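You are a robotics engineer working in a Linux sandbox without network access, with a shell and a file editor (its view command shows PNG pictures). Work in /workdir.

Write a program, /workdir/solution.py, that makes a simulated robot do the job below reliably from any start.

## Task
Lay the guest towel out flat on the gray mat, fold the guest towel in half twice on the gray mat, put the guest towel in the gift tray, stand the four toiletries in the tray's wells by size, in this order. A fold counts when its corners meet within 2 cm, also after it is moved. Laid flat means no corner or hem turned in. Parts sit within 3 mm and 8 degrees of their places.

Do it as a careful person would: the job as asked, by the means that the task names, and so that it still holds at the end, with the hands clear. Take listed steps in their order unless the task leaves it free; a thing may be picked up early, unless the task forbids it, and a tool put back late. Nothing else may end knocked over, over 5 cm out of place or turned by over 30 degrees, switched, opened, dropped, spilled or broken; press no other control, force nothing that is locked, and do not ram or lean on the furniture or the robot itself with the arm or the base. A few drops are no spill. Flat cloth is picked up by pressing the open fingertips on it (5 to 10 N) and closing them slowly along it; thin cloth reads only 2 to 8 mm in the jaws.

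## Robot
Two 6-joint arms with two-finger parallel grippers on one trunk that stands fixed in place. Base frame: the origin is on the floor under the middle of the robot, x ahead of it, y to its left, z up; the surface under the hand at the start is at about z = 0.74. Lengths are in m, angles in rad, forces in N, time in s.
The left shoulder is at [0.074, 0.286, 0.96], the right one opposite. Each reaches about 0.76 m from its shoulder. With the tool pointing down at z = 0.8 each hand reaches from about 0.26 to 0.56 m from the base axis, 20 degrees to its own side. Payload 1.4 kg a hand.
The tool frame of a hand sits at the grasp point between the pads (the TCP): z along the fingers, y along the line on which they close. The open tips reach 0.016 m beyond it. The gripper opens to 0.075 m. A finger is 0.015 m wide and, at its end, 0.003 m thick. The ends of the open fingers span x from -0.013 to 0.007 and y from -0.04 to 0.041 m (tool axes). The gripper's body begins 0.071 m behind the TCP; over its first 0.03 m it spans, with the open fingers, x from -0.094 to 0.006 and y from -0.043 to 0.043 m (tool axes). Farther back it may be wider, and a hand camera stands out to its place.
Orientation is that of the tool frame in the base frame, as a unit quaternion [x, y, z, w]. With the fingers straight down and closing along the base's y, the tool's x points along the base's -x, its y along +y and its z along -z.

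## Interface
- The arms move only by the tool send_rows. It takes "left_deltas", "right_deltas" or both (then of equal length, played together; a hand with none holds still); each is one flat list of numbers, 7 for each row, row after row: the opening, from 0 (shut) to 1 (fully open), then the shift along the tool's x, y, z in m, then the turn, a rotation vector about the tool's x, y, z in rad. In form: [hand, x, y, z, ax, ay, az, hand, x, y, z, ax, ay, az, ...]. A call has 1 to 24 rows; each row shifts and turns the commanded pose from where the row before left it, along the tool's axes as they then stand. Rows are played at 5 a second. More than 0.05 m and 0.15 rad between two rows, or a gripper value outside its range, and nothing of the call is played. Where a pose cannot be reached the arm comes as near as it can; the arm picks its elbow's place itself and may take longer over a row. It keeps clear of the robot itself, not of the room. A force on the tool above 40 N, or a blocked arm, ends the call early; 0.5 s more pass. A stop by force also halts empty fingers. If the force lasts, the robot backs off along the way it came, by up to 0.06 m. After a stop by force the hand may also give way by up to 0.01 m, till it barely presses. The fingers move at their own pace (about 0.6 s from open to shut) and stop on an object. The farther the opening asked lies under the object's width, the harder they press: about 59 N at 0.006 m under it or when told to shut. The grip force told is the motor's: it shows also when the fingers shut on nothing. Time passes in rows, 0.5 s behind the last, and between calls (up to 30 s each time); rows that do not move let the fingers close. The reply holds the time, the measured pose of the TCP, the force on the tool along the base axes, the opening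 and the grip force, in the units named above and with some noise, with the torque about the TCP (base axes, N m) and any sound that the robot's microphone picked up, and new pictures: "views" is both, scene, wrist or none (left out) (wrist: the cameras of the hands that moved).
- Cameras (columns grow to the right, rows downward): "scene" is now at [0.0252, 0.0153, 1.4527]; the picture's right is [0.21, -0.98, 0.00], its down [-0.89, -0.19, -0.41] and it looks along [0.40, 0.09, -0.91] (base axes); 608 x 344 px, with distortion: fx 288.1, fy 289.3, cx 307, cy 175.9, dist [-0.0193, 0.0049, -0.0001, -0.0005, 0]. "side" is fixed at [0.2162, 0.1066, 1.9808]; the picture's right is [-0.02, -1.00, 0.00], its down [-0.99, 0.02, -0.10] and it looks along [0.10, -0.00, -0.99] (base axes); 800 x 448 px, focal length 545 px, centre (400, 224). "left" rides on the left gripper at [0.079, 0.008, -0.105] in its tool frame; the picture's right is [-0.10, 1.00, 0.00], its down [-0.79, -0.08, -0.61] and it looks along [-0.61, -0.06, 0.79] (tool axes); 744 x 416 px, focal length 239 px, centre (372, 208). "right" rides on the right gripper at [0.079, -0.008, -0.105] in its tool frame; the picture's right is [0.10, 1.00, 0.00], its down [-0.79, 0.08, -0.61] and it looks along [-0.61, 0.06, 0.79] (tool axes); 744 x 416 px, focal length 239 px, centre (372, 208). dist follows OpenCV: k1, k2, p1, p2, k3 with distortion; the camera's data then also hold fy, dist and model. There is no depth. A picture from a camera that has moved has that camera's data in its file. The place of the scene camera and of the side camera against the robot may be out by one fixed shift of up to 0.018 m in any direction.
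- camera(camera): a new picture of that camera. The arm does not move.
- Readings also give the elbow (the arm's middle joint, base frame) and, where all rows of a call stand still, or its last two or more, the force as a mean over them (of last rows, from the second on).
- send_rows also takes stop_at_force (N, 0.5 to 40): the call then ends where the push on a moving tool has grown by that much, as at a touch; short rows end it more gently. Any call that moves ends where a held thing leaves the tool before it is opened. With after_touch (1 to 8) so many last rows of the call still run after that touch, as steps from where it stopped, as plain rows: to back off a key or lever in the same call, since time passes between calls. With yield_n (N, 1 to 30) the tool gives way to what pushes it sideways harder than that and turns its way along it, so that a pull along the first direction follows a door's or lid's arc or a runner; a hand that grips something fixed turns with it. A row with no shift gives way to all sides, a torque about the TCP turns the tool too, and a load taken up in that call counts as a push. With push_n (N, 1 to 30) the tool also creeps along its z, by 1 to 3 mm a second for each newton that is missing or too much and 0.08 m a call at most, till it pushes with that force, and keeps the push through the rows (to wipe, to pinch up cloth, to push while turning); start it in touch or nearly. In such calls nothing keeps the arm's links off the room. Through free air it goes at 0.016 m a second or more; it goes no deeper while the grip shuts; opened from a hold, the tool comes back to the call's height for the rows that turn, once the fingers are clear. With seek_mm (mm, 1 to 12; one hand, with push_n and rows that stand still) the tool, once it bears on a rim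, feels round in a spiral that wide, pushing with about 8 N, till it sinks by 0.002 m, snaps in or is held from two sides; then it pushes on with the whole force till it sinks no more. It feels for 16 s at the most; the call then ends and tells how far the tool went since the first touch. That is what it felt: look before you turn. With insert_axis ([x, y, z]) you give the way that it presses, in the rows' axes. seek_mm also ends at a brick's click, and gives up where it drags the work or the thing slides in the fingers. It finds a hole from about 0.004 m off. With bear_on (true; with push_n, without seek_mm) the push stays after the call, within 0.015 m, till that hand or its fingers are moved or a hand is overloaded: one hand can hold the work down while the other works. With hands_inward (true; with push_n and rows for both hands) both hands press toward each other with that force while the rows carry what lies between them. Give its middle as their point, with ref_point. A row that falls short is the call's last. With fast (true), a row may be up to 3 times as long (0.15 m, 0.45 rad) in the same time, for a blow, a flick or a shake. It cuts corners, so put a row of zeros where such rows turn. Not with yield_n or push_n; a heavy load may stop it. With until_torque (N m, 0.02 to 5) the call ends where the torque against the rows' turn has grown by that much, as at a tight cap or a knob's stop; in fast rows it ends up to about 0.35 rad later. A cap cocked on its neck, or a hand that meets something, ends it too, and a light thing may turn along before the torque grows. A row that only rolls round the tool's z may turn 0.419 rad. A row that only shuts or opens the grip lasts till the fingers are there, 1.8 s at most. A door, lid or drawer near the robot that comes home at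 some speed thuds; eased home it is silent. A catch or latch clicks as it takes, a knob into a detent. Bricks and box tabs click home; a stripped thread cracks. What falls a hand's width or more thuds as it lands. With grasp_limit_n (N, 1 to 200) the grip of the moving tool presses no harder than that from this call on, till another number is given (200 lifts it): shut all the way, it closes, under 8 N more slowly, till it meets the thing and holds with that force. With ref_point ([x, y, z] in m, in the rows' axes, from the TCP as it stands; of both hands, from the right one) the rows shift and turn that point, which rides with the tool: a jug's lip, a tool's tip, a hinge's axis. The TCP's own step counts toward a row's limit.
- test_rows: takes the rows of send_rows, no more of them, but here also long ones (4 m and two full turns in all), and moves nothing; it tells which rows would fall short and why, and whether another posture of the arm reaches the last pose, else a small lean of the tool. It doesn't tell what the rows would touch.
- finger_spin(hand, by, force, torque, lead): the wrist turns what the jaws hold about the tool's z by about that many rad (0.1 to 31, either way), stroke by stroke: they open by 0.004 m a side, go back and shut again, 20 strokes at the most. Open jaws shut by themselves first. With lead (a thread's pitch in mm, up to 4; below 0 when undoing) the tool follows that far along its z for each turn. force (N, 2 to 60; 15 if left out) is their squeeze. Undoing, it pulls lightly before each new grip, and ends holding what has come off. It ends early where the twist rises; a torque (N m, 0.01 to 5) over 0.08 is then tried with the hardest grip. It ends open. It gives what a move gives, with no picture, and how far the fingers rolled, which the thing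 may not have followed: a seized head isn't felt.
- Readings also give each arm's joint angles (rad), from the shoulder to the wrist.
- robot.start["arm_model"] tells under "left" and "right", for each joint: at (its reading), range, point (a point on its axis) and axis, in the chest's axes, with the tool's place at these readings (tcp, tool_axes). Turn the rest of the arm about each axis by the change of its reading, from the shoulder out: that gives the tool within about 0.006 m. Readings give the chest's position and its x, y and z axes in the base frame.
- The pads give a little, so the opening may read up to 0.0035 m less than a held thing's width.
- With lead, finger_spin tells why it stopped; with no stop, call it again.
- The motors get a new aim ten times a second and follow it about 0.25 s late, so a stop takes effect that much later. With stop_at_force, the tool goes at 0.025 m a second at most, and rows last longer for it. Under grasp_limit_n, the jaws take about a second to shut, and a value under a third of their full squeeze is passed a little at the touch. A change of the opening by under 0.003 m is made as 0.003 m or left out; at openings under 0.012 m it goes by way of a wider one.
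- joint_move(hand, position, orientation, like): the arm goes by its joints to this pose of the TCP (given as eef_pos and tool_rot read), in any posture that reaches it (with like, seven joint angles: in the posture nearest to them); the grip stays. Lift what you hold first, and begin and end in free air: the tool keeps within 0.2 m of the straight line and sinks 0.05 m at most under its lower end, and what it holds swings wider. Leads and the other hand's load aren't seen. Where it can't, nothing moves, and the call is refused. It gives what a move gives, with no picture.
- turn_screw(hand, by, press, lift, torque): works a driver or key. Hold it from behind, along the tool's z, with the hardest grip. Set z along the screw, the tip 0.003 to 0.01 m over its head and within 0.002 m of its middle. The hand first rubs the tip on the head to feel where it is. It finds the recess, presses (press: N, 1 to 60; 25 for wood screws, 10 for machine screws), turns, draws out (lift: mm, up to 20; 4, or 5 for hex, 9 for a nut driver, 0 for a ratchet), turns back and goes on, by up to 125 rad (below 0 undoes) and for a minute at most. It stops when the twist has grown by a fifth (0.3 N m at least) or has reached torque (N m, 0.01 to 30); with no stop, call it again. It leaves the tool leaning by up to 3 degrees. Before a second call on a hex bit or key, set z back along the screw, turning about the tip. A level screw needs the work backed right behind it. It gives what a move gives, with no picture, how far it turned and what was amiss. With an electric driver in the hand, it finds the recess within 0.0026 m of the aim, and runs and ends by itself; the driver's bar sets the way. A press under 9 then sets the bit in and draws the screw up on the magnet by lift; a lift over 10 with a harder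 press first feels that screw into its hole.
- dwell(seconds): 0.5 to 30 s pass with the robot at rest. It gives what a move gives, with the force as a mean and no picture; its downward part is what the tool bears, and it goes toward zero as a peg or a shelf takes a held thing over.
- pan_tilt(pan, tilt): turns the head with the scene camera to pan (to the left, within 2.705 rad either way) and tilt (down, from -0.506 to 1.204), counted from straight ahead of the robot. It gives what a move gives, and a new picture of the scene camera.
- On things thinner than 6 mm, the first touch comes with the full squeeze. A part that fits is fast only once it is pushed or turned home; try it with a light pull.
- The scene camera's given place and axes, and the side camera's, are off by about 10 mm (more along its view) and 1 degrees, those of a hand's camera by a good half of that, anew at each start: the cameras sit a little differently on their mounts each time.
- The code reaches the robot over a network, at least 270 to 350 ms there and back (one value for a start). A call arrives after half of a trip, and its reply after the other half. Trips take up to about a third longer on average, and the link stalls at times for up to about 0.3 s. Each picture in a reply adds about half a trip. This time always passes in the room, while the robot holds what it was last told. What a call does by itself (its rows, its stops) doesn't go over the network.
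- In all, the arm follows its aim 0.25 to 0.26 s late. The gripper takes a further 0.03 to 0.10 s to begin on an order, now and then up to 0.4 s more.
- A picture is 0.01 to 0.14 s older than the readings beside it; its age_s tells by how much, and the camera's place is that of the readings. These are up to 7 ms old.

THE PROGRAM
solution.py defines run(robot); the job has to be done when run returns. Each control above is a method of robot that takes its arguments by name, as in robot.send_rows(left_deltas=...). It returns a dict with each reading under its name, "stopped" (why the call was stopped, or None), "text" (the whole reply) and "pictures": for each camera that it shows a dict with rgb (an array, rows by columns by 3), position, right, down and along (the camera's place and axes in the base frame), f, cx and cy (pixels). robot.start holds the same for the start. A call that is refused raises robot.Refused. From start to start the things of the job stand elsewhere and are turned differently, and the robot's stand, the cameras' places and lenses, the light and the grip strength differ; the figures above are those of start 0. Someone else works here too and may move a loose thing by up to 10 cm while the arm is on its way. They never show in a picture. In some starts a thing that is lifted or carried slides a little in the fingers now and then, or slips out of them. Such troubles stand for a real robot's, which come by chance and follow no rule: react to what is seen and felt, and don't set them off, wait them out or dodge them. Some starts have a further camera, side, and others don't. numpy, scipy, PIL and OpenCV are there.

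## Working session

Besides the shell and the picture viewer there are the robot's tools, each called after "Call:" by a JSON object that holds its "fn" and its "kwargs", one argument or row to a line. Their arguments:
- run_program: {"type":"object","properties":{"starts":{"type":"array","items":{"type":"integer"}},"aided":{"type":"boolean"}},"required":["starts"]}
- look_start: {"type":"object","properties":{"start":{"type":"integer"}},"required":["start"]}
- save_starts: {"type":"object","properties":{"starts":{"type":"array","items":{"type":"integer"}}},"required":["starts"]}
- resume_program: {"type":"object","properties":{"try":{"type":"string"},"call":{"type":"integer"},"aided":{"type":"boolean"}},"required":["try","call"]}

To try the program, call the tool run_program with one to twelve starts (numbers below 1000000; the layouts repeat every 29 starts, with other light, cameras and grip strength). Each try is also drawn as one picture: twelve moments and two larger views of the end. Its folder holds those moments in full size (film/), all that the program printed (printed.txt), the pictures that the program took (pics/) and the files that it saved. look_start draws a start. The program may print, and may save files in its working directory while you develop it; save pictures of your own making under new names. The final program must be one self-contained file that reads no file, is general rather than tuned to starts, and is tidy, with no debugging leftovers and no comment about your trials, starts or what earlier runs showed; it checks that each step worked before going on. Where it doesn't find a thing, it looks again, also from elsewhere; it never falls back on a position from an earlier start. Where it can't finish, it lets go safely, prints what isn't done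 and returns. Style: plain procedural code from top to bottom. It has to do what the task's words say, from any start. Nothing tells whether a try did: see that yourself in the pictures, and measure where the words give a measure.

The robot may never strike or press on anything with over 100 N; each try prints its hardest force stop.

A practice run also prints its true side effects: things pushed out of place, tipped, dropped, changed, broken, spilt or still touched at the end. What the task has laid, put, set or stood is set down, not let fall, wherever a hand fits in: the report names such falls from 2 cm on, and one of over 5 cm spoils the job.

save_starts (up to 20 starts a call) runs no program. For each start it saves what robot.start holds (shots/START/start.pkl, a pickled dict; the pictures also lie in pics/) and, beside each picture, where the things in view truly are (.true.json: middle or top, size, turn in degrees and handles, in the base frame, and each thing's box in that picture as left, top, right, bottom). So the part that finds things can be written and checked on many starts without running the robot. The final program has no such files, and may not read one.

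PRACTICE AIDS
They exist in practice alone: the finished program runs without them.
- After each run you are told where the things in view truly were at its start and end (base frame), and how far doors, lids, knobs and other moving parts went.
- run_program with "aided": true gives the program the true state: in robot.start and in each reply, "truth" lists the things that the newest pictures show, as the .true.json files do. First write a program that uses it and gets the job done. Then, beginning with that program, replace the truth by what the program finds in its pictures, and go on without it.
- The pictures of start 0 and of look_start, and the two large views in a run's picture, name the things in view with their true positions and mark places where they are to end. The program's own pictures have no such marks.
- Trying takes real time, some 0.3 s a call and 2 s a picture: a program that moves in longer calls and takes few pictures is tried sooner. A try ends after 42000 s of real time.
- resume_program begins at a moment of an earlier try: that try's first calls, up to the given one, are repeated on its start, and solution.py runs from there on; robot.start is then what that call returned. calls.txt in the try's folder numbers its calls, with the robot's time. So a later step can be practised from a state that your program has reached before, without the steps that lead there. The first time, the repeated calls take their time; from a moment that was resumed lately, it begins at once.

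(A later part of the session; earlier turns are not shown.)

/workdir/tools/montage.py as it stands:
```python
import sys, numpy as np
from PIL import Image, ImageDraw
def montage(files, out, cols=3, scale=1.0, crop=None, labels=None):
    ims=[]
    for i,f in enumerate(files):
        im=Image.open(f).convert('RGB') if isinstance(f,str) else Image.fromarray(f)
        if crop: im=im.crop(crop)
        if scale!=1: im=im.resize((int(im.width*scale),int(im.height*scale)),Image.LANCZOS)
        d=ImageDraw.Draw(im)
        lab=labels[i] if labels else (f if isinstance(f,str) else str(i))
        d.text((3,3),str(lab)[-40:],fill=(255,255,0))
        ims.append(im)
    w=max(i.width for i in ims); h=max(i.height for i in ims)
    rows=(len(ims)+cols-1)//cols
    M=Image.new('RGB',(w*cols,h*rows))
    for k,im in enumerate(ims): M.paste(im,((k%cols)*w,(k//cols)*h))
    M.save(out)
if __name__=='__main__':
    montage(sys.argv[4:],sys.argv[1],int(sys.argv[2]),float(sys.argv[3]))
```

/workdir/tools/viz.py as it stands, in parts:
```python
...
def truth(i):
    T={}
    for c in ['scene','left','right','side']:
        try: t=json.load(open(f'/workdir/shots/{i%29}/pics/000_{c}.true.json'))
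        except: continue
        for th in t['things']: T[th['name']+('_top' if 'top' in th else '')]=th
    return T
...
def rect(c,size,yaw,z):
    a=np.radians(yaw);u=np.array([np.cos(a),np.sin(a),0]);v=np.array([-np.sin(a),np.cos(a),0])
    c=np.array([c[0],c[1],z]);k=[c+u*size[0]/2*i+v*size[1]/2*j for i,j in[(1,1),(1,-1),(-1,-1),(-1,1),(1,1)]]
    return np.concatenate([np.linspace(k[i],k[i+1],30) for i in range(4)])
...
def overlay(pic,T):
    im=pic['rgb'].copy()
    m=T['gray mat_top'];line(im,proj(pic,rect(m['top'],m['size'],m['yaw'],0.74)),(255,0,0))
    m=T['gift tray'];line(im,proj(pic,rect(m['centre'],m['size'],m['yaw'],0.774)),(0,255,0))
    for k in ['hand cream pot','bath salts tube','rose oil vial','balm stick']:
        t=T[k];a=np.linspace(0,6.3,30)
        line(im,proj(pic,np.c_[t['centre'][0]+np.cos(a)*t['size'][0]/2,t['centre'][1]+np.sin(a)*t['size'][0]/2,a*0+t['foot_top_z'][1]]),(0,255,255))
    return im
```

View /workdir/start0/pics/000_side.png

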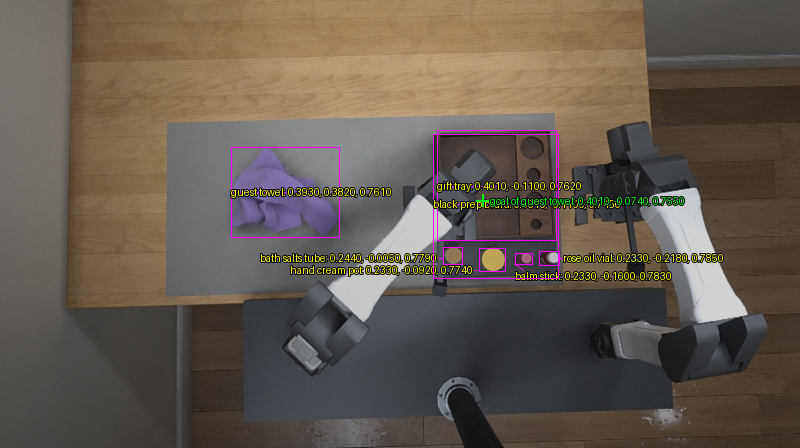

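View /workdir/start0/pics/000_scene.png

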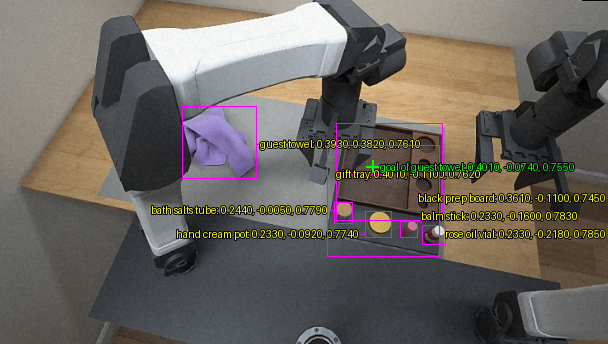

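```bash
cd /workdir; ls runs/005_start0 runs/005_start0/pics runs/005_start15/pics; cat runs/005_start0/log.txt | cut -c1-260; python3 -c "
import json
t=json.load(open('shots/0/pics/000_side.true.json'))
for th in t['things']: print(th)
"
```

```text
runs/005_start0:
calls.txt
film
film.png
log.txt
pics
printed.txt
solution.py
trace.pkl

runs/005_start0/pics:
000_left.json
000_left.png
000_right.json
000_right.png
000_scene.json
000_scene.png
000_side.json
000_side.png
001_scene.json
001_scene.png
002_left.json
002_left.png
002_right.json
002_right.png
003_left.json
003_left.png
009_left.json
009_left.png
010_left.json
010_left.png
011_left.json
011_left.png
013_scene.json
013_scene.png
014_left.json
014_left.png
014_right.json
014_right.png
022_left.json
022_left.png
022_right.json
022_right.png
023_left.json
023_left.png
023_right.json
023_right.png
023_scene.json
023_scene.png
024_left.json
024_left.png
024_right.json
024_right.png
024_scene.json
024_scene.png
025_left.json
025_left.png
025_right.json
025_right.png
026_scene.json
026_scene.png
027_left.json
027_left.png
027_right.json
027_right.png
035_left.json
035_left.png
035_right.json
035_right.png
036_left.json
036_left.png
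036_right.json
036_right.png
036_scene.json
036_scene.png
037_left.json
037_left.png
037_right.json
037_right.png
038_scene.json
038_scene.png
039_left.json
039_left.png
044_left.json
044_left.png
045_left.json
045_left.png
045_scene.json
045_scene.png
046_left.json
046_left.png
047_scene.json
047_scene.png

runs/005_start15/pics:
000_left.json
000_left.png
000_right.json
000_right.png
000_scene.json
000_scene.png
000_side.json
000_side.png
001_scene.json
001_scene.png
002_left.json
002_left.png
002_right.json
002_right.png
004_right.json
004_right.png
004_scene.json
004_scene.png
005_right.json
005_right.png
006_right.json
006_right.png
007_right.json
007_right.png
009_right.json
009_right.png
009_scene.json
009_scene.png
010_right.json
010_right.png
011_right.json
011_right.png
012_right.json
012_right.png
014_right.json
014_right.png
014_scene.json
014_scene.png
015_right.json
015_right.png
016_right.json
016_right.png
017_right.json
017_right.png
018_right.json
018_right.png
018_scene.json
018_scene.png
020_left.json
020_left.png
020_scene.json
020_scene.png
021_left.json
021_left.png
022_left.json
022_left.png
023_left.json
023_left.png
025_left.json
025_left.png
025_scene.json
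025_scene.png
026_left.json
026_left.png
027_left.json
027_left.png
028_left.json
028_left.png
029_left.json
029_left.png
029_scene.json
029_scene.png
030_left.json
030_left.png
031_left.json
031_left.png
032_left.json
032_left.png
034_left.json
034_left.png
034_scene.json
034_scene.png
035_scene.json
035_scene.png
[0] start TOWEL [[0.353, 0.488, 0.743], [0.325, 0.331, 0.743], [0.294, 0.279, 0.743], [0.407, 0.476, 0.787]] open 0.31 top 0.799 edges [0.159 0.061 0.231 0.071] diag [0.217 0.172]
  #1 t=1.4 real=6 pan_tilt {'pan': 0.55, 'tilt': 1.05}  ['001_scene.png']
  #2 t=3.4 real=13 send_rows {'left_deltas': 4, 'right_deltas': 4, 'fast': True, 'views': 'wrist'} l [0.3975, 0.3009, 0.9781] F[0.3, -0.6, -0.6] w0.075 g0.0 r [0.3565, -0.3312, 0.978] F[3.8, 0.8, 1.6] w0.075 g0.0  ['002_left.png', '002_right.png']
[3] mount [True, True] {'left': array([-0.0022, -0.0014, -0.0004]), 'right': array([-0.0044,  0.    , -0.0006])}
[3] variant 0
  #3 t=5.8 real=21 send_rows {'left_deltas': 6, 'fast': True, 'views': 'wrist'} l [0.2984, 0.2799, 0.8119] F[0.4, 0.9, 2.2] w0.075 g0.2  ['003_left.png']
[6] servo left [0.294 0.279] -> [0.2932 0.283 ]
  #4 t=7.2 real=25 send_rows {'left_deltas': 2} l [0.3098, 0.2847, 0.783] F[-4.9, -0.1, 2.0] w0.0405 g0.1  []
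  #5 t=9.4 real=42 send_rows {'stop_at_force': 4, 'left_deltas': 1} l [0.3121, 0.2855, 0.7603] F[-0.5, -0.2, -0.9] w0.0405 g0.0 stopped in row 1 (left hand): the force on the tool changed by as much []
  #6 t=12.6 real=89 send_rows {'push_n': 6, 'left_deltas': 7} l [0.3113, 0.2849, 0.7585] F[0.2, 0.2, 10.8] w0.0042 g55.3  []
  #7 t=13.9 real=109 send_rows {'left_deltas': 2, 'views': 'wrist'} l [0.3158, 0.2854, 0.7828] F[0.6, 0.1, -4.5] w0.0042 g54.8  ['009_left.png']
[14] held {'left': 0.0042}
  #8 t=16.9 real=154 send_rows {'left_deltas': 10, 'views': 'wrist'} l [0.2672, 0.1036, 0.7658] F[-3.1, 3.5, 1.6] w0.0041 g54.8  ['010_left.png']
  #9 t=18.7 real=176 send_rows {'left_deltas': 3, 'views': 'wrist'} l [0.2782, 0.0943, 0.8334] F[0.5, -0.3, -3.4] w0.0301 g0.1  ['011_left.png']
  #10 t=21.1 real=184 send_rows {'left_deltas': 7, 'fast': True, 'views': 'scene'} l [0.1533, 0.5842, 0.9728] F[-0.6, -1.4, -1.8] w0.075 g0.0  ['013_scene.png']
[21] C moved TOWEL [[0.351, 0.474, 0.743], [0.254, 0.329, 0.743], [0.256, 0.088, 0.751], [0.32, 0.324, 0.761]] open 0.43 top 0.778 edges [0.174 0.241 0.245 0.154] diag [0.398 0.069]
  #11 t=24.2 real=195 send_rows {'left_deltas': 11, 'right_deltas': 11, 'fast': True, 'views': 'wrist'} l [0.2583, 0.332, 0.8109] F[0.1, 0.2, 3.1] w0.075 g0.1 r [0.2549, 0.0927, 0.8135] F[0.2, 0.2, 2.4] w0.075 g0.3  ['014_left.png', '014_right.png']
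[24] servo left [0.254 0.329] -> [0.2536 0.3305]
[24] servo right [0.256 0.088] -> [0.2573 0.0941]
  #12 t=25.9 real=200 send_rows {'left_deltas': 2, 'right_deltas': 2} l [0.2681, 0.3411, 0.7805] F[-3.5, -1.4, 2.3] w0.04 g0.1 r [0.261, 0.1154, 0.7825] F[-4.6, -10.8, 0.0] w0.0402 g0.1  []
  #13 t=28.1 real=216 send_rows {'stop_at_force': 4, 'left_deltas': 1} l [0.2717, 0.3412, 0.7584] F[2.8, 1.8, -0.5] w0.04 g0.1 stopped in row 1 (left hand): the force on the tool changed by as much []
  #14 t=29.9 real=238 send_rows {'stop_at_force': 4, 'right_deltas': 1} r [0.2605, 0.1144, 0.7682] F[-1.5, -1.1, -2.0] w0.0402 g0.0 stopped in row 1 (right hand): the force on the tool changed by as muc []
  #15 t=37.8 real=338 send_rows {'push_n': 6, 'left_deltas': 7} l [0.271, 0.3378, 0.7572] F[1.1, 0.6, 9.6] w0.0077 g9.7  []
  #16 t=40.8 real=380 send_rows {'push_n': 6, 'right_deltas': 7} r [0.2618, 0.1137, 0.762] F[4.7, 6.6, 9.5] w0.0027 g59.0  []
  #17 t=42.5 real=403 send_rows {'left_deltas': 2, 'right_deltas': 2, 'views': 'wrist'} l [0.2722, 0.3405, 0.7841] F[2.6, 1.2, -2.6] w0.0027 g56.9 r [0.2623, 0.1142, 0.7826] F[2.5, 4.4, -3.4] w0.0027 g58.7  ['022_left.png', '022_right.png']
[42] held {'left': 0.0027, 'right': 0.0027}
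  #18 t=45.9 real=438 send_rows {'left_deltas': 11, 'right_deltas': 11, 'views': 'both'} l [0.3295, 0.4401, 1.0409] F[-1.1, -1.9, -1.1] w0.0027 g57.1 r [0.3229, 0.1078, 1.0336] F[6.5, 9.7, 4.3] w0.0027 g58.6  ['023_left.png', '023_right.png', '023_scene.png']
[46] hung TOWEL [[0.291, 0.466, 0.829], [0.316, 0.427, 1.042], [0.324, 0.1, 1.005], [0.356, 0.31, 0.959]] open 0.23 top 1.042 edges [0.218 0.329 0.217 0.213] diag [0.407 0.149]
  #19 t=51.1 real=489 send_rows {'left_deltas': 19, 'right_deltas': 19, 'views': 'both'} l [0.4664, 0.4392, 0.7696] F[-7.9, -2.9, 1.8] w0.0027 g57.1 r [0.4539, 0.1065, 0.7641] F[-8.6, -7.9, 4.0] w0.0027 g58.7  ['024_left.png', '024_right.png', '024_scene.png']
[51] laid TOWEL [[0.276, 0.482, 0.743], [0.454, 0.43, 0.774], [0.453, 0.092, 0.742], [0.297, 0.106, 0.746]] open 0.76 top 0.774 edges [0.188 0.34  0.157 0.377] diag [0.428 0.361]
  #20 t=54.0 real=512 send_rows {'left_deltas': 3, 'right_deltas': 3, 'views': 'wrist'} l [0.4716, 0.441, 0.832] F[1.3, -0.2, -2.3] w0.0297 g0.1 r [0.456, 0.108, 0.8266] F[0.5, 1.2, -2.8] w0.0295 g0.1  ['025_left.png', '025_right.png']
  #21 t=56.7 real=520 send_rows {'left_deltas': 7, 'right_deltas': 7, 'fast': True, 'views': 'scene'} l [0.1563, 0.5853, 0.9764] F[-2.3, -6.4, -2.4] w0.075 g0.1 r [0.2996, -0.2227, 0.969] F[3.1, -1.0, 0.0] w0.075 g0.0  ['026_scene.png']
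[57] released TOWEL [[0.277, 0.482, 0.743], [0.535, 0.458, 0.743], [0.46, 0.094, 0.755], [0.296, 0.107, 0.747]] open 0.89 top 0.767 edges [0.259 0.372 0.165 0.376] diag [0.429 0.425]
  #22 t=59.5 real=527 send_rows {'left_deltas': 9, 'right_deltas': 9, 'fast': True, 'views': 'wrist'} l [0.284, 0.451, 0.809] F[-1.5, -0.3, 2.9] w0.075 g0.0 r [0.3031, 0.1071, 0.8067] F[-1.0, 1.1, 1.0] w0.075 g0.1  ['027_left.png', '027_right.png']
[60] servo left [0.277 0.482] -> [0.2742 0.482 ]
[60] servo right [0.296 0.107] -> [0.2959 0.1129]
  #23 t=61.0 real=529 send_rows {'left_deltas': 2, 'right_deltas': 2} l [0.2802, 0.4636, 0.7785] F[-1.7, -3.1, 1.6] w0.0395 g0.0 r [0.3059, 0.1323, 0.7744] F[-4.5, -11.1, 0.7] w0.0402 g0.1  []
  #24 t=63.2 real=537 send_rows {'stop_at_force': 4, 'left_deltas': 1} l [0.2827, 0.4651, 0.7578] F[-1.7, -1.9, 0.5] w0.0395 g0.1 stopped in row 1 (left hand): the force on the tool changed by as much []
  #25 t=64.4 real=543 send_rows {'stop_at_force': 4, 'right_deltas': 1} r [0.3065, 0.1332, 0.7757] F[-4.0, -8.6, -0.4] w0.0402 g0.0 stopped in row 1 (right hand): the force on the tool changed by as muc []
  #26 t=67.5 real=558 send_rows {'push_n': 6, 'left_deltas': 7} l [0.2879, 0.463, 0.7569] F[-1.8, -1.0, 9.3] w0.0038 g57.6  []
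  #27 t=69.7 real=573 send_rows {'push_n': 6, 'right_deltas': 7} r [0.3054, 0.1321, 0.7677] F[-5.7, -11.9, 1.4] w0.0 g40.7  []
  #28 t=71.1 real=583 send_rows {'left_deltas': 2, 'right_deltas': 2, 'views': 'wrist'} l [0.2849, 0.4657, 0.7818] F[-0.5, 0.7, -3.7] w0.0036 g57.3 r [0.3064, 0.1321, 0.7913] F[0.4, -1.6, -2.9] w0.0 g40.5  ['035_left.png', '035_right.png']
[71] held {'left': 0.0036, 'right': 0.0}
  #29 t=74.8 real=608 send_rows {'left_deltas': 13, 'right_deltas': 13, 'views': 'both'} l [0.5197, 0.4487, 0.7778] F[-9.5, -3.5, 1.4] w0.0036 g57.1 r [0.4403, 0.1043, 0.7797] F[-9.7, -9.7, 1.3] w0.0 g39.7  ['036_left.png', '036_right.png', '036_scene.png']
[75] folded TOWEL [[0.52, 0.467, 0.771], [0.538, 0.471, 0.743], [0.481, 0.098, 0.743], [0.26, 0.224, 0.746]] open 0.64 top 0.775 edges [0.034 0.377 0.254 0.357] diag [0.372 0.372]
  #30 t=77.3 real=624 send_rows {'left_deltas': 3, 'right_deltas': 3, 'views': 'wrist'} l [0.5225, 0.4508, 0.8431] F[0.9, 0.5, -2.3] w0.0297 g0.0 r [0.4401, 0.1057, 0.8432] F[0.0, 0.3, -2.7] w0.03 g0.0  ['037_left.png', '037_right.png']
  #31 t=80.0 real=631 send_rows {'left_deltas': 8, 'right_deltas': 8, 'fast': True, 'views': 'scene'} l [0.1488, 0.5889, 0.9736] F[-2.5, -5.6, -1.7] w0.0748 g0.1 r [0.3055, -0.224, 0.9703] F[1.4, 0.5, -2.1] w0.075 g0.1  ['038_scene.png']
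[80] fold1 TOWEL [[0.543, 0.462, 0.773], [0.538, 0.471, 0.743], [0.481, 0.098, 0.743], [0.259, 0.224, 0.747]] open 0.64 top 0.775 edges [0.032 0.377 0.255 0.371] diag [0.37  0.373]
  #32 t=82.8 real=640 send_rows {'left_deltas': 9, 'fast': True, 'views': 'wrist'} l [0.4496, 0.4621, 0.8095] F[1.0, 0.6, 2.2] w0.0748 g0.1  ['039_left.png']
[83] servo left [0.4705 0.464 ] -> [0.4705 0.464 ]
  #33 t=84.2 real=644 send_rows {'left_deltas': 2} l [0.4616, 0.46, 0.777] F[-9.5, -2.6, 1.5] w0.0501 g0.1  []
  #34 t=85.7 real=652 send_rows {'stop_at_force': 4, 'left_deltas': 1} l [0.4645, 0.46, 0.7687] F[-1.1, -0.3, -2.4] w0.0501 g0.2 stopped in row 1 (left hand): the force on the tool changed by as much []
  #35 t=88.3 real=673 send_rows {'push_n': 6, 'left_deltas': 7} l [0.4645, 0.4594, 0.7628] F[-7.2, -1.9, 10.5] w0.0039 g58.8  []
  #36 t=89.8 real=687 send_rows {'left_deltas': 2, 'views': 'wrist'} l [0.4648, 0.4601, 0.7822] F[7.6, 3.6, -3.3] w0.0039 g58.8  ['044_left.png']
[90] held {'left': 0.0039}
  #37 t=94.0 real=722 send_rows {'left_deltas': 16, 'views': 'both'} l [0.4208, 0.1134, 0.7898] F[-4.6, 2.8, 1.3] w0.0039 g59.2  ['045_left.png', '045_scene.png']
[94] folded TOWEL [[0.453, 0.104, 0.748], [0.385, 0.227, 0.812], [0.482, 0.11, 0.743], [0.258, 0.229, 0.748]] open 0.33 top 0.812 edges [0.154 0.167 0.254 0.232] diag [0.03  0.142]
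  #38 t=95.9 real=737 send_rows {'left_deltas': 3, 'views': 'wrist'} l [0.4305, 0.1102, 0.8528] F[1.7, 0.5, -2.2] w0.03 g0.1  ['046_left.png']
  #39 t=98.3 real=744 send_rows {'left_deltas': 7, 'fast': True, 'views': 'scene'} l [0.1551, 0.5901, 0.9746] F[-3.6, -1.7, -0.3] w0.0748 g0.1  ['047_scene.png']
[98] fold2 TOWEL [[0.453, 0.104, 0.749], [0.376, 0.233, 0.802], [0.482, 0.11, 0.743], [0.257, 0.229, 0.748]] open 0.34 top 0.802 edges [0.159 0.173 0.255 0.232] diag [0.03  0.131]
{'name': 'guest towel', 'centre': [0.393, 0.382, 0.761], 'corners': [[0.294, 0.279, 0.743], [0.34, 0.248, 0.747], [0.505, 0.407, 0.75], [0.326, 0.487, 0.763]], 'top_z': 0.799, 'own_corners': [[0.353, 0.488, 0.743], [0.325, 0.331, 0.743], [0.294, 0.279, 0.743], [0.407, 0.476, 0.787]], 'lies_open': 0.31, 'box': [231, 147, 339, 237]}
{'name': 'gray mat', 'top': [0.371, 0.19, 0.74], 'size': [0.89, 0.39], 'yaw': -90.0}
{'name': 'gift tray', 'top': [0.401, -0.074, 0.755], 'size': [0.17, 0.23], 'yaw': -90.0}
{'name': 'gift tray', 'centre': [0.401, -0.11, 0.762], 'size': [0.254, 0.24, 0.024], 'yaw': -90.0, 'tilt': 0, 'foot_top_z': [0.75, 0.774], 'box': [437, 130, 556, 240]}
{'name': 'hand cream pot', 'centre': [0.233, -0.092, 0.774], 'size': [0.051, 0.051, 0.047], 'yaw': -90.0, 'tilt': 0, 'foot_top_z': [0.75, 0.797], 'box': [479, 248, 505, 271]}
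{'name': 'rose oil vial', 'centre': [0.233, -0.218, 0.785], 'size': [0.029, 0.029, 0.07], 'yaw': -90.0, 'tilt': 0, 'foot_top_z': [0.75, 0.82], 'box': [539, 251, 559, 265]}
{'name': 'bath salts tube', 'centre': [0.244, -0.005, 0.779], 'size': [0.037, 0.037, 0.058], 'yaw': 74.0, 'tilt': 0, 'foot_top_z': [0.75, 0.808], 'box': [443, 247, 462, 264]}
{'name': 'balm stick', 'centre': [0.233, -0.16, 0.783], 'size': [0.022, 0.022, 0.066], 'yaw': -90.0, 'tilt': 0, 'foot_top_z': [0.75, 0.816], 'box': [515, 253, 532, 264]}
{'name': 'black prep board', 'centre': [0.361, -0.11, 0.745], 'size': [0.27, 0.33, 0.01], 'yaw': -90.0, 'tilt': 0, 'foot_top_z': [0.74, 0.75], 'box': [433, 134, 558, 278]}
```

```bash
cd /workdir; python3 tools/montage.py tmp/m.png 3 1.0 runs/005_start0/pics/{001,013,023,024,026,036,038,045,047}_scene.png; nproc; python3 -c "import mujoco" ; pip list 2>/dev/null | head -40
```

```text
2
```

View /workdir/tmp/m.png

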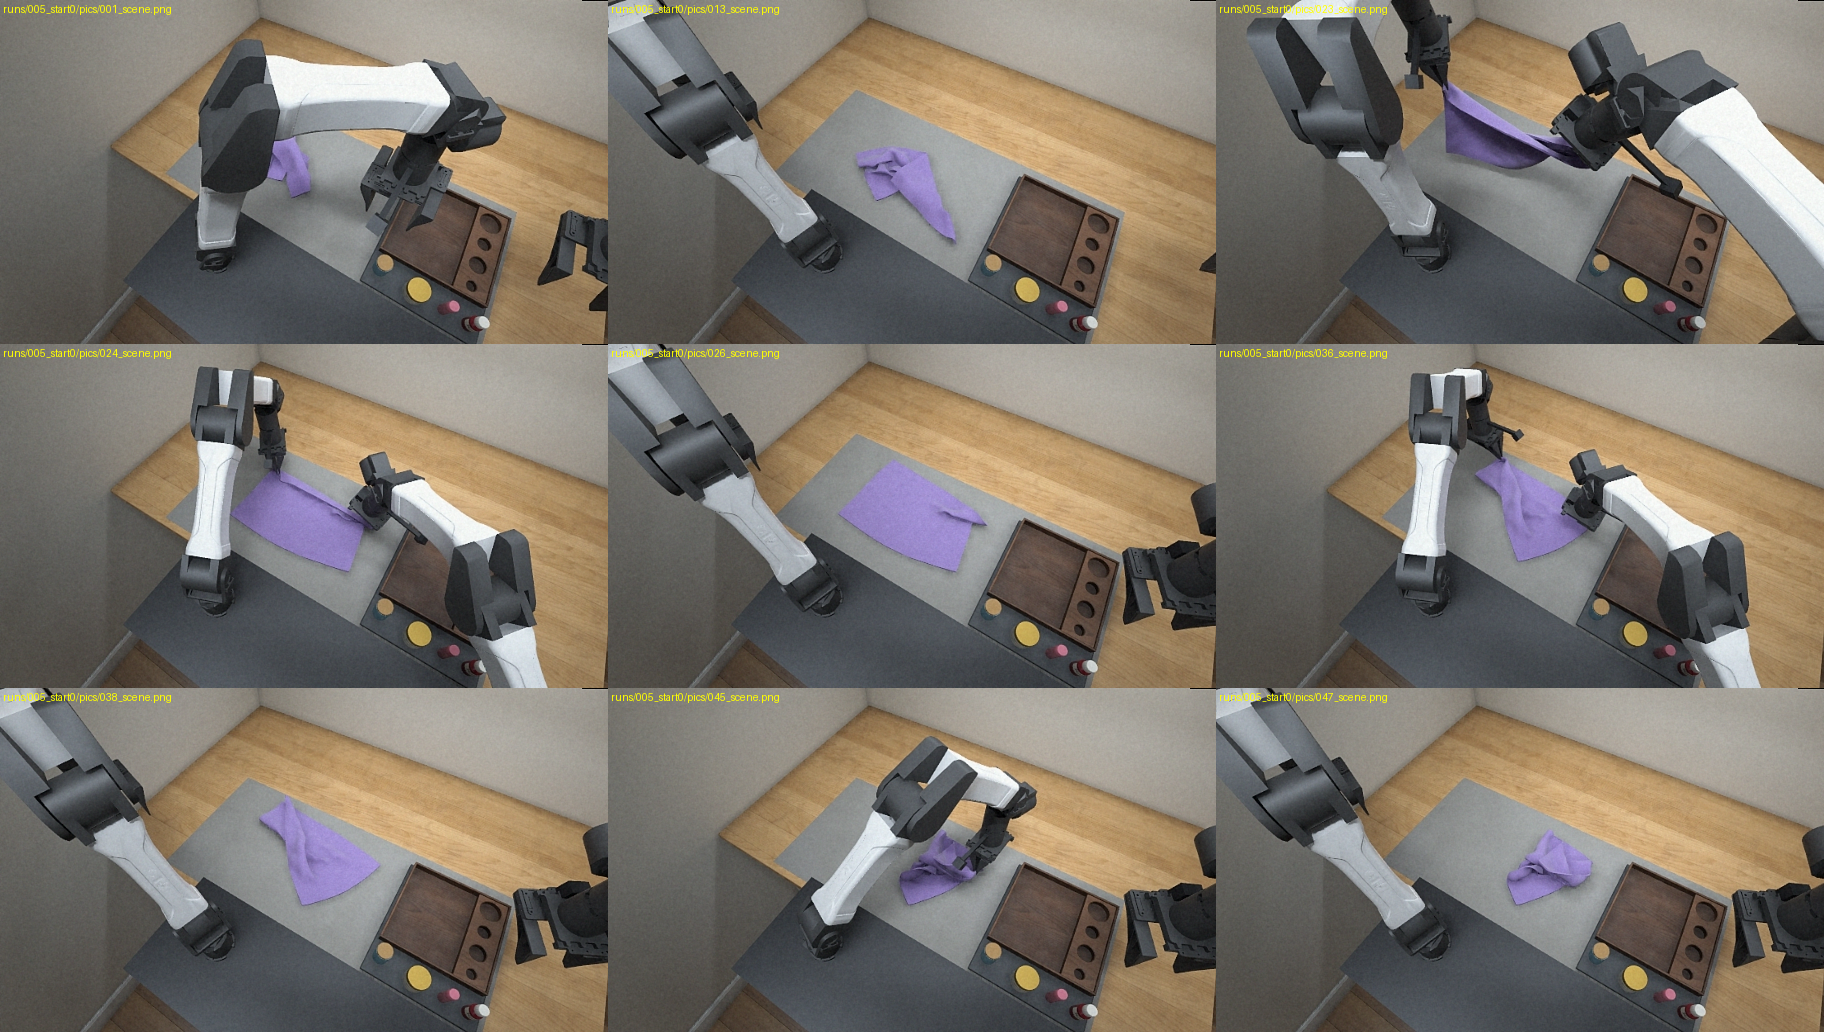

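```bash
cd /workdir; cat > tmp/lay.py <<'E'
import sys; sys.path.insert(0,'tools')
from viz import *
import cv2
S=330
M=np.full((5*260,6*330,3),255,np.uint8)
for i in range(29):
    T=truth(i); m=T['gray mat_top']['top']; b=T['black prep board']['centre']; t=T['gift tray']; 
    tr=rect(t['centre'],t['size'],t['yaw'],0)
    nr=np.array([m[0]-0.195+0.015, max(b[1]+0.135,tr[:,1].max())+0.02])
    print(i,'mat',m[:2],'board',b[:2],'tray',t['centre'][:2],t['yaw'],'NR',nr.round(3),'r near %.3f far %.3f'%(np.linalg.norm(nr-[0.06,-0.3]),np.linalg.norm(nr+[0.258,0]-[0.06,-0.3])))
    ox,oy=(i%6)*330,(i//6)*260
    def px(P): P=np.atleast_2d(P); return np.c_[ox+(0.8-P[:,1])*260,oy+(0.85-P[:,0])*260].astype(np.int32)
    cv2.polylines(M,[px(rect(m,[0.89,0.39],-90,0))],True,(120,120,120))
    cv2.polylines(M,[px(rect(b,[0.27,0.33],-90,0))],True,(0,0,0))
    cv2.polylines(M,[px(tr)],True,(160,80,0))
    c=T['gift tray_top']; cv2.polylines(M,[px(rect(c['top'],c['size'],c['yaw'],0))],True,(220,160,80))
    for k,col in [('hand cream pot',(200,170,0)),('bath salts tube',(0,150,150)),('rose oil vial',(150,0,0)),('balm stick',(255,100,180))]:
        cv2.circle(M,tuple(px(T[k]['centre'])[0]),int(min(T[k]['size'][:2])*130),col,-1)
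    for s in (1,-1):
        cv2.circle(M,tuple(px([0.06,0.3*s])[0]),4,(0,0,255),-1)
    a=np.linspace(0,1.57,30)
    for r in (0.49,0.61): cv2.polylines(M,[px(np.c_[0.06+r*np.cos(a),-0.3+r*np.sin(a)])],False,(0,200,0))
    cv2.polylines(M,[px(rect(nr+[0.129,0.188],[0.376,0.258],-90,0))],True,(150,0,255))
    cv2.putText(M,str(i),(ox+5,oy+25),0,0.7,(0,0,0),2)
Image.fromarray(M).save('tmp/m.png')
E
python3 tmp/lay.py
```

```text
0 mat [0.371, 0.19] board [0.361, -0.11] tray [0.401, -0.11] -90.0 NR [0.191 0.045] r near 0.369 far 0.520
1 mat [0.371, 0.19] board [0.361, -0.11] tray [0.401, 0.012] -90.0 NR [0.191 0.159] r near 0.477 far 0.602
2 mat [0.421, 0.24] board [0.413, -0.033] tray [0.453, -0.035] -93.0 NR [0.241 0.122] r near 0.459 far 0.609
3 mat [0.421, 0.24] board [0.414, -0.044] tray [0.454, -0.042] -87.0 NR [0.241 0.111] r near 0.449 far 0.601
4 mat [0.371, 0.24] board [0.361, -0.06] tray [0.425, -0.005] 2.0 NR [0.191 0.139] r near 0.458 far 0.587
5 mat [0.421, 0.29] board [0.407, -0.005] tray [0.447, -0.005] -90.0 NR [0.241 0.15 ] r near 0.485 far 0.629
6 mat [0.471, 0.24] board [0.461, -0.06] tray [0.501, -0.06] -90.0 NR [0.291 0.095] r near 0.458 far 0.629
7 mat [0.371, 0.19] board [0.361, -0.11] tray [0.401, -0.11] -90.0 NR [0.191 0.045] r near 0.369 far 0.520
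8 mat [0.371, 0.29] board [0.361, -0.01] tray [0.401, -0.01] -90.0 NR [0.191 0.145] r near 0.464 far 0.591
9 mat [0.371, 0.19] board [0.361, -0.11] tray [0.401, -0.11] -90.0 NR [0.191 0.045] r near 0.369 far 0.520
10 mat [0.371, 0.24] board [0.383, -0.014] tray [0.469, 0.071] 178.0 NR [0.191 0.215] r near 0.532 far 0.646
11 mat [0.471, 0.24] board [0.461, -0.06] tray [0.501, -0.06] -90.0 NR [0.291 0.095] r near 0.458 far 0.629
12 mat [0.321, 0.19] board [0.339, -0.074] tray [0.401, 0.004] -83.0 NR [0.141 0.165] r near 0.472 far 0.575
13 mat [0.371, 0.24] board [0.361, -0.06] tray [0.401, -0.06] -90.0 NR [0.191 0.095] r near 0.416 far 0.554
14 mat [0.421, 0.29] board [0.411, -0.01] tray [0.451, -0.01] -90.0 NR [0.241 0.145] r near 0.480 far 0.625
15 mat [0.471, 0.34] board [0.461, 0.04] tray [0.501, 0.04] -90.0 NR [0.291 0.195] r near 0.546 far 0.696
16 mat [0.421, 0.14] board [0.407, -0.153] tray [0.49, -0.101] -178.0 NR [0.241 0.043] r near 0.388 far 0.557
17 mat [0.471, 0.24] board [0.454, -0.058] tray [0.494, -0.058] -90.0 NR [0.291 0.097] r near 0.459 far 0.630
18 mat [0.471, 0.24] board [0.452, -0.057] tray [0.506, 0.043] -173.0 NR [0.291 0.198] r near 0.549 far 0.698
19 mat [0.471, 0.24] board [0.454, -0.042] tray [0.494, -0.041] -89.0 NR [0.291 0.113] r near 0.473 far 0.640
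20 mat [0.471, 0.24] board [0.461, -0.06] tray [0.501, -0.06] -90.0 NR [0.291 0.095] r near 0.458 far 0.629
21 mat [0.471, 0.24] board [0.461, -0.06] tray [0.517, 0.037] -103.0 NR [0.291 0.208] r near 0.558 far 0.705
22 mat [0.421, 0.14] board [0.418, -0.154] tray [0.531, -0.085] -90.0 NR [0.241 0.062] r near 0.405 far 0.569
23 mat [0.371, 0.24] board [0.361, -0.06] tray [0.401, -0.06] -90.0 NR [0.191 0.095] r near 0.416 far 0.554
24 mat [0.421, 0.34] board [0.407, 0.052] tray [0.447, 0.053] -90.0 NR [0.241 0.207] r near 0.538 far 0.671
25 mat [0.371, 0.24] board [0.361, -0.06] tray [0.454, 0.032] -155.0 NR [0.191 0.214] r near 0.531 far 0.645
26 mat [0.421, 0.24] board [0.411, -0.06] tray [0.451, -0.06] -90.0 NR [0.241 0.095] r near 0.434 far 0.591
27 mat [0.421, 0.29] board [0.411, -0.01] tray [0.451, -0.01] -90.0 NR [0.241 0.145] r near 0.480 far 0.625
28 mat [0.371, 0.24] board [0.369, -0.043] tray [0.451, 0.03] 168.0 NR [0.191 0.194] r near 0.511 far 0.629
```

View /workdir/tmp/m.png

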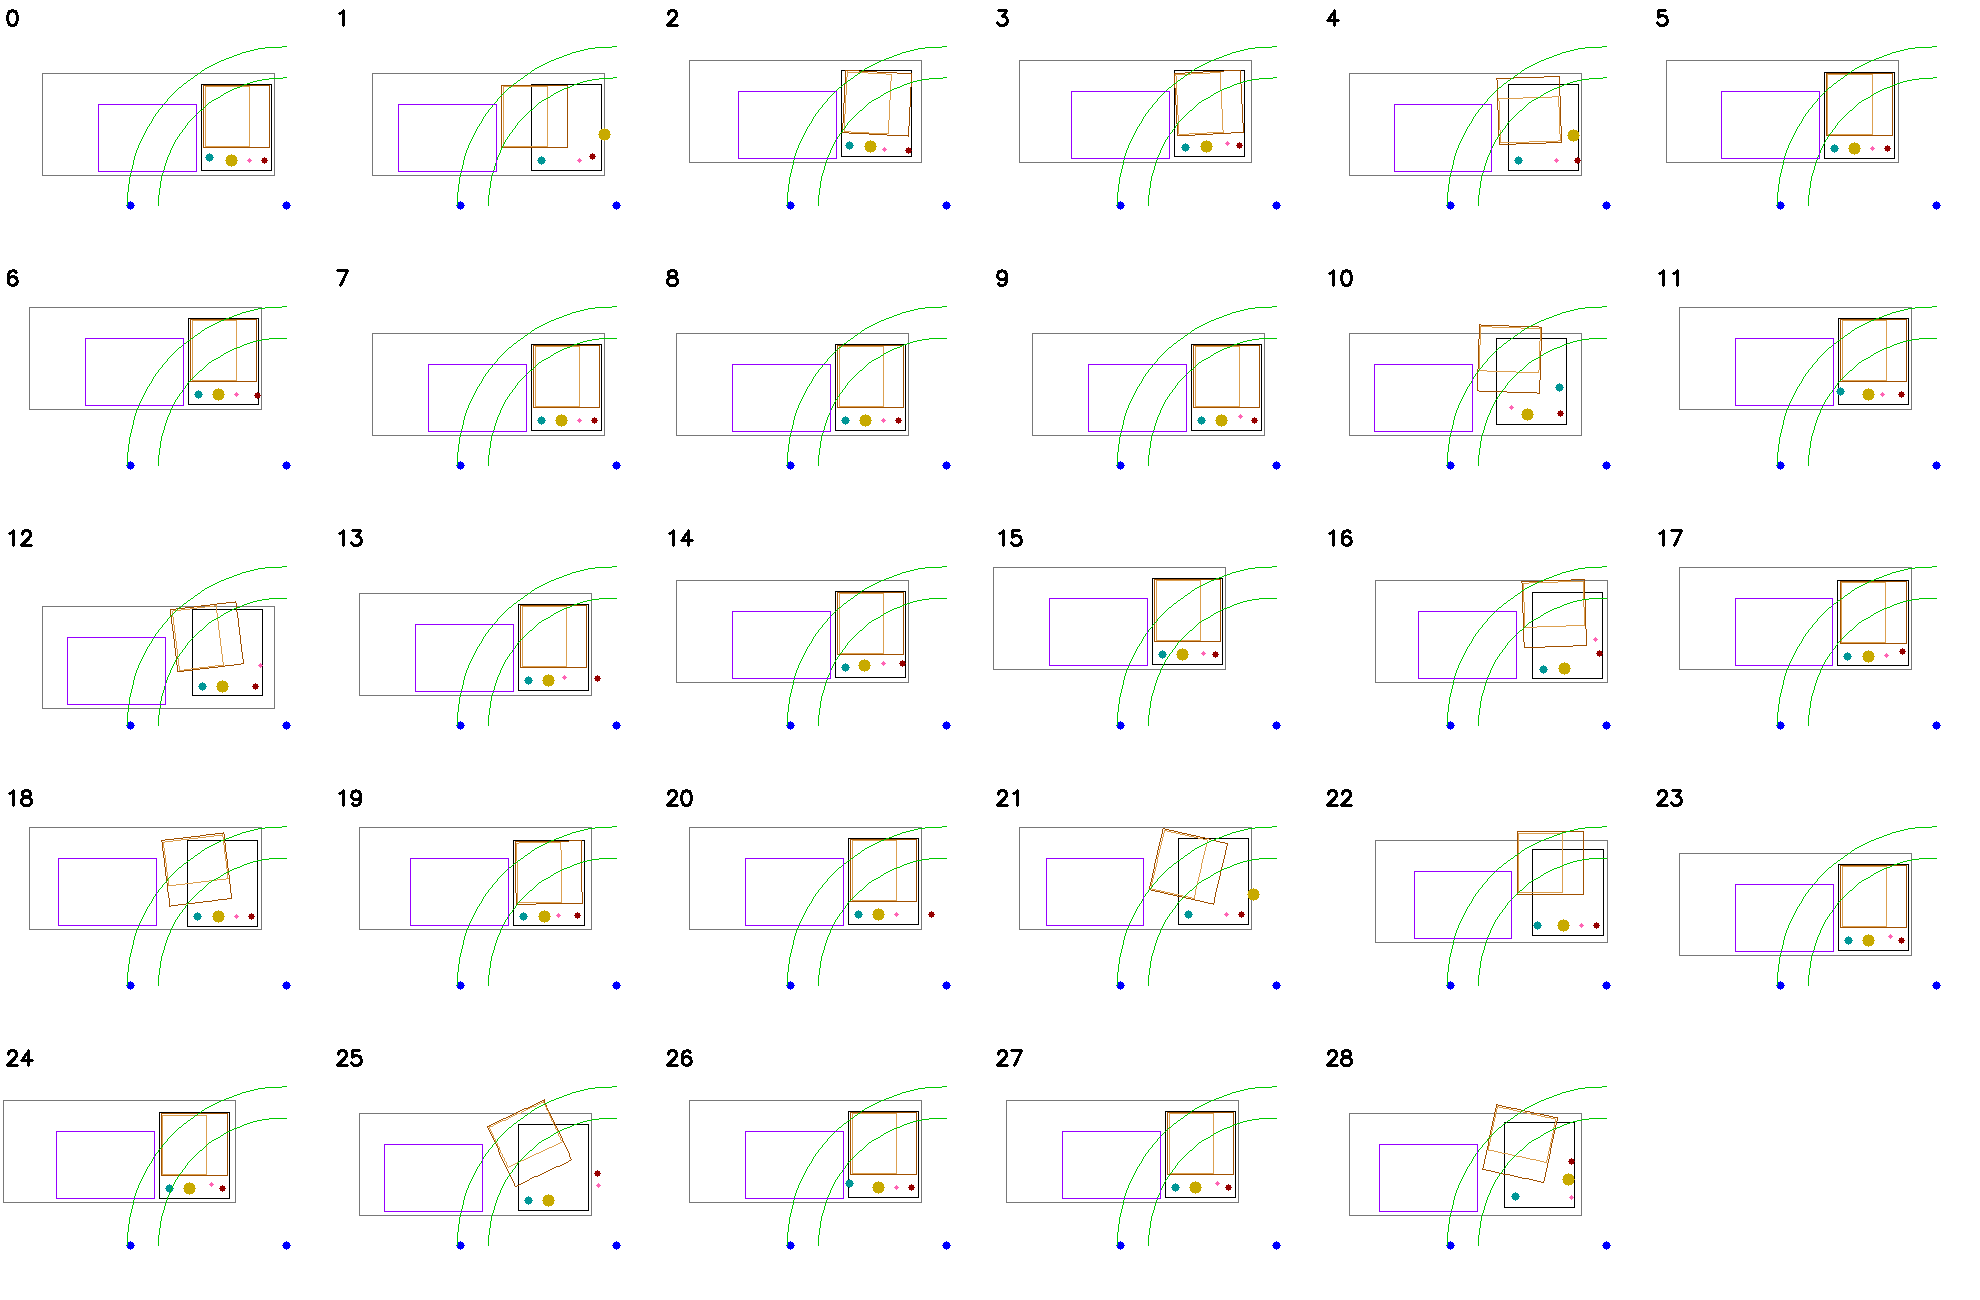

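```bash
cd /workdir; python3 -c "import cv2,scipy,numpy; print(cv2.__version__,scipy.__version__,numpy.__version__,hasattr(cv2,'SIFT_create'))"; python3 tools/montage.py tmp/m.png 3 0.85 runs/005_start1/pics/0{02,03,04,05,06,07,08,09,10,11,12,13,14,15,16,17}_right.png 2>&1 | tail -1; ls runs/005_start1/pics/*right.png
```

```text
4.12.0 1.16.1 2.3.5 True
FileNotFoundError: [Errno 2] No such file or directory: 'runs/005_start1/pics/003_right.png'
runs/005_start1/pics/000_right.png
runs/005_start1/pics/002_right.png
runs/005_start1/pics/004_right.png
runs/005_start1/pics/005_right.png
runs/005_start1/pics/006_right.png
runs/005_start1/pics/007_right.png
runs/005_start1/pics/009_right.png
runs/005_start1/pics/010_right.png
runs/005_start1/pics/011_right.png
runs/005_start1/pics/012_right.png
runs/005_start1/pics/013_right.png
runs/005_start1/pics/014_right.png
runs/005_start1/pics/015_right.png
runs/005_start1/pics/016_right.png
runs/005_start1/pics/018_right.png
```

```bash
cd /workdir; python3 tools/montage.py tmp/m.png 3 0.85 $(ls runs/005_start1/pics/*right.png)
```

```text
(no output)
```

View /workdir/tmp/m.png

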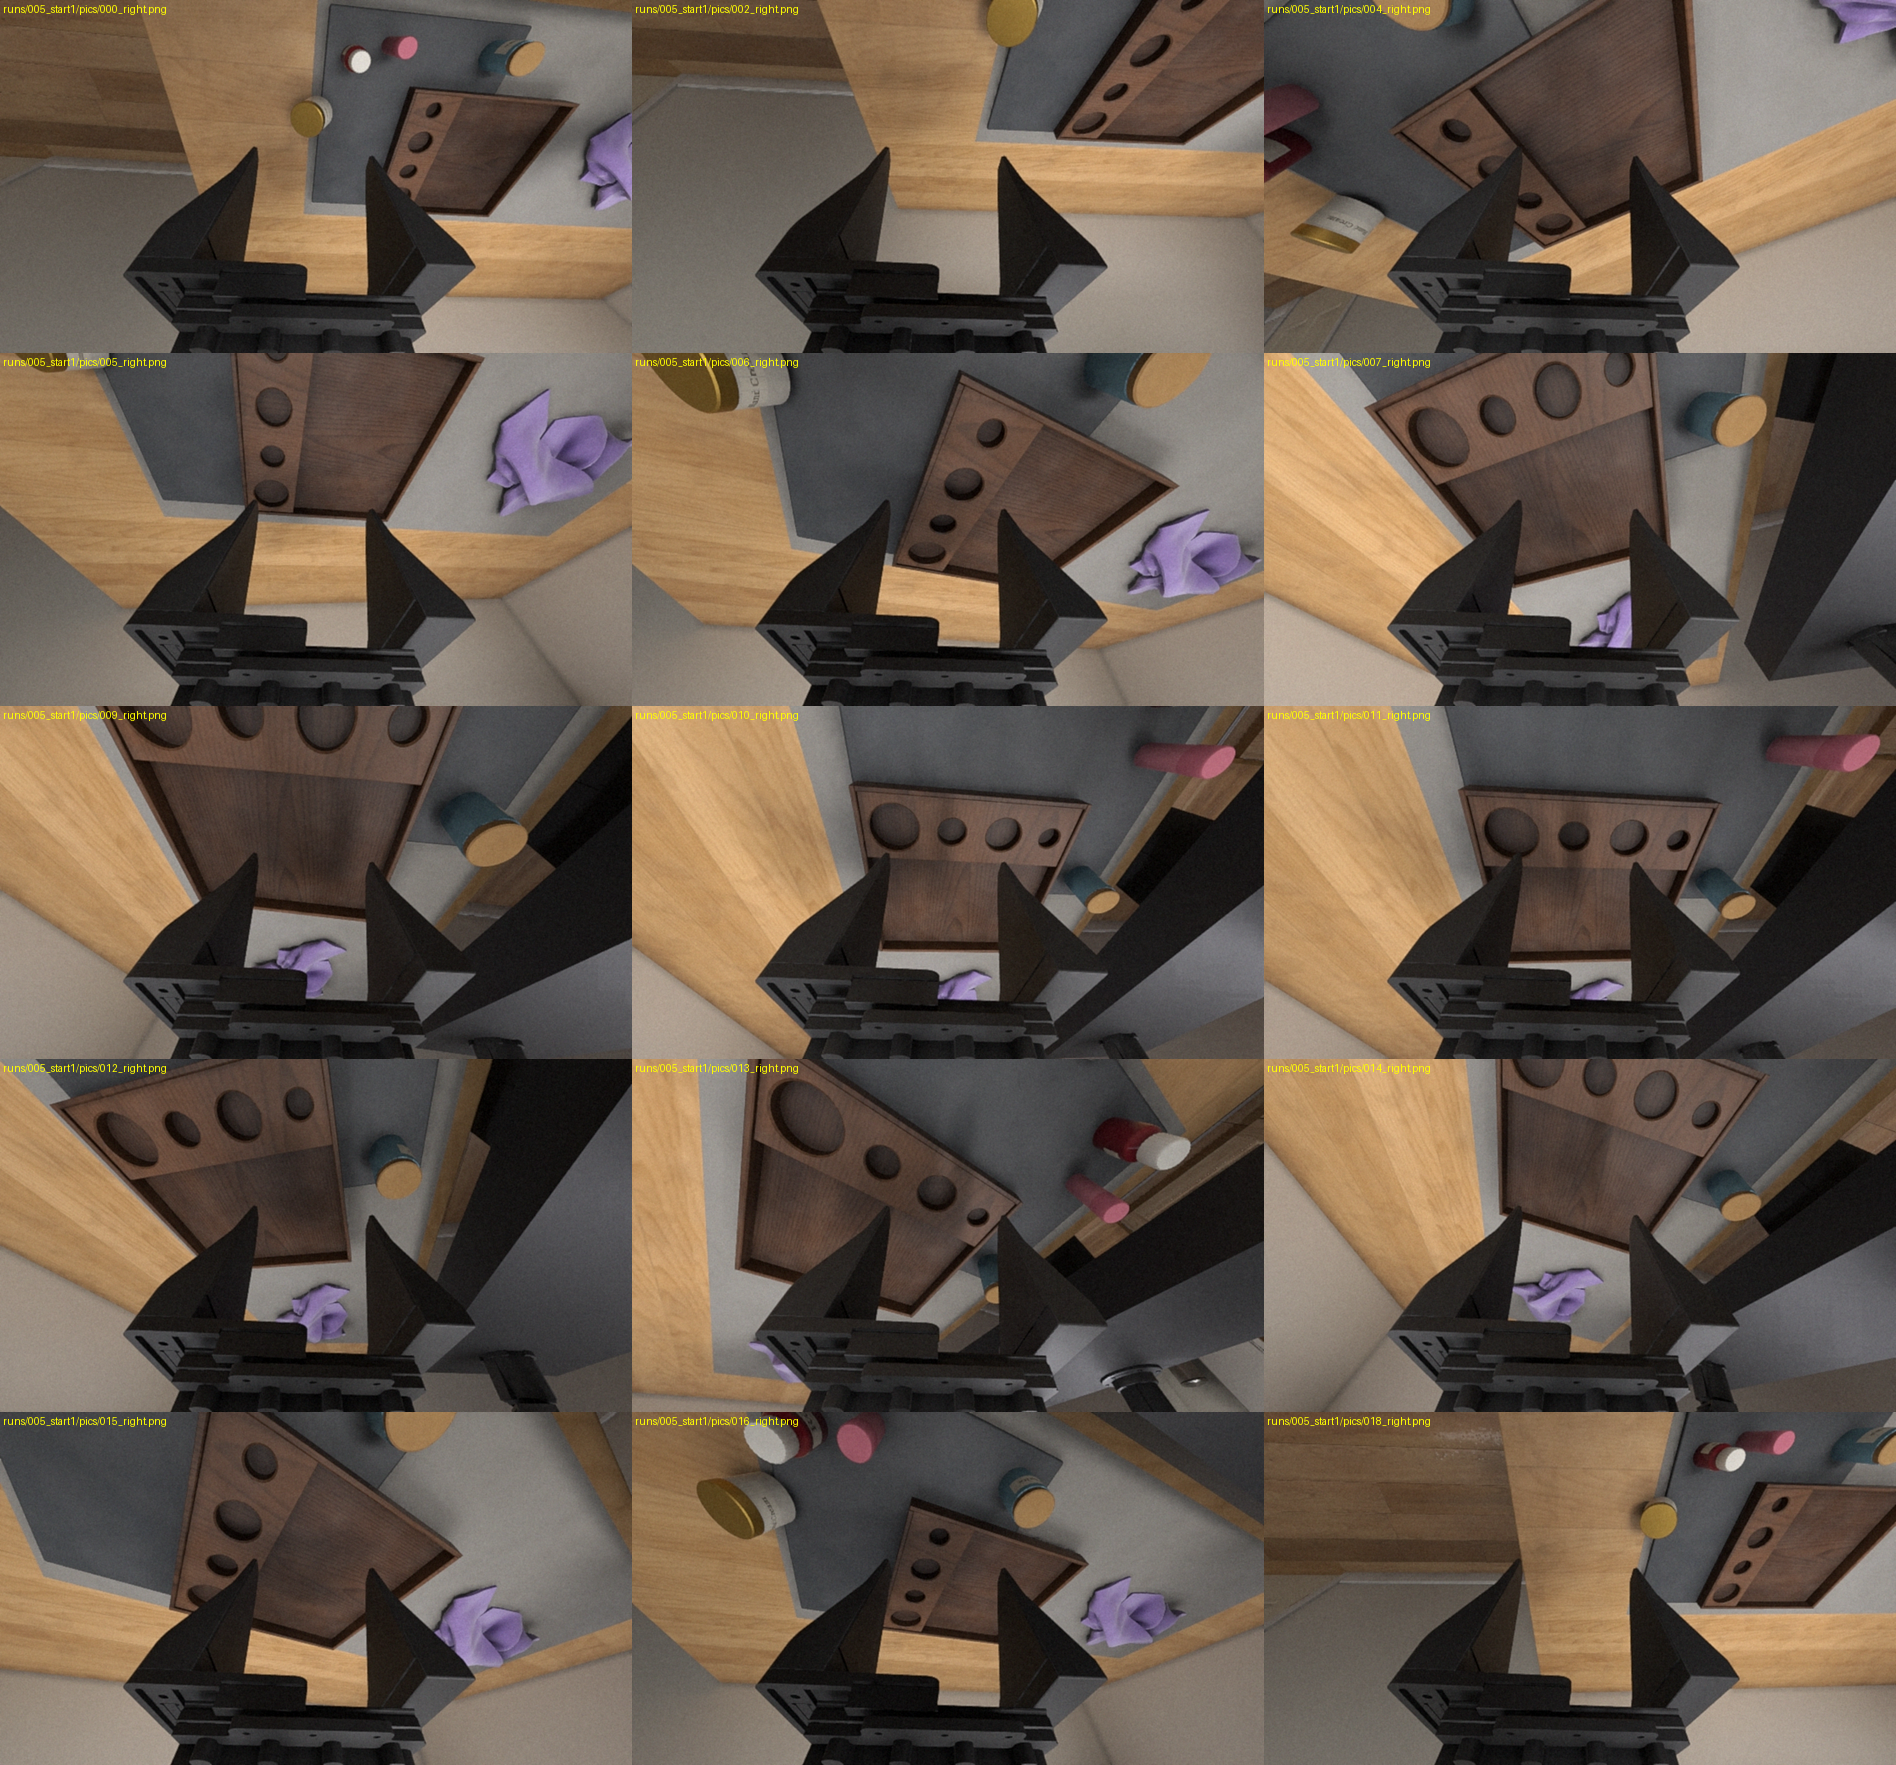

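```bash
cd /workdir; python3 - <<'E'
from PIL import Image
import numpy as np
a=Image.open('runs/005_start1/pics/013_right.png').crop((100,0,700,320)).resize((1800,960),Image.BICUBIC)
a=np.array(a).astype(float); a=255*(a/255)**0.6
Image.fromarray(a.astype(np.uint8)).save('tmp/m.png')
E
```

```text
(no output)
```

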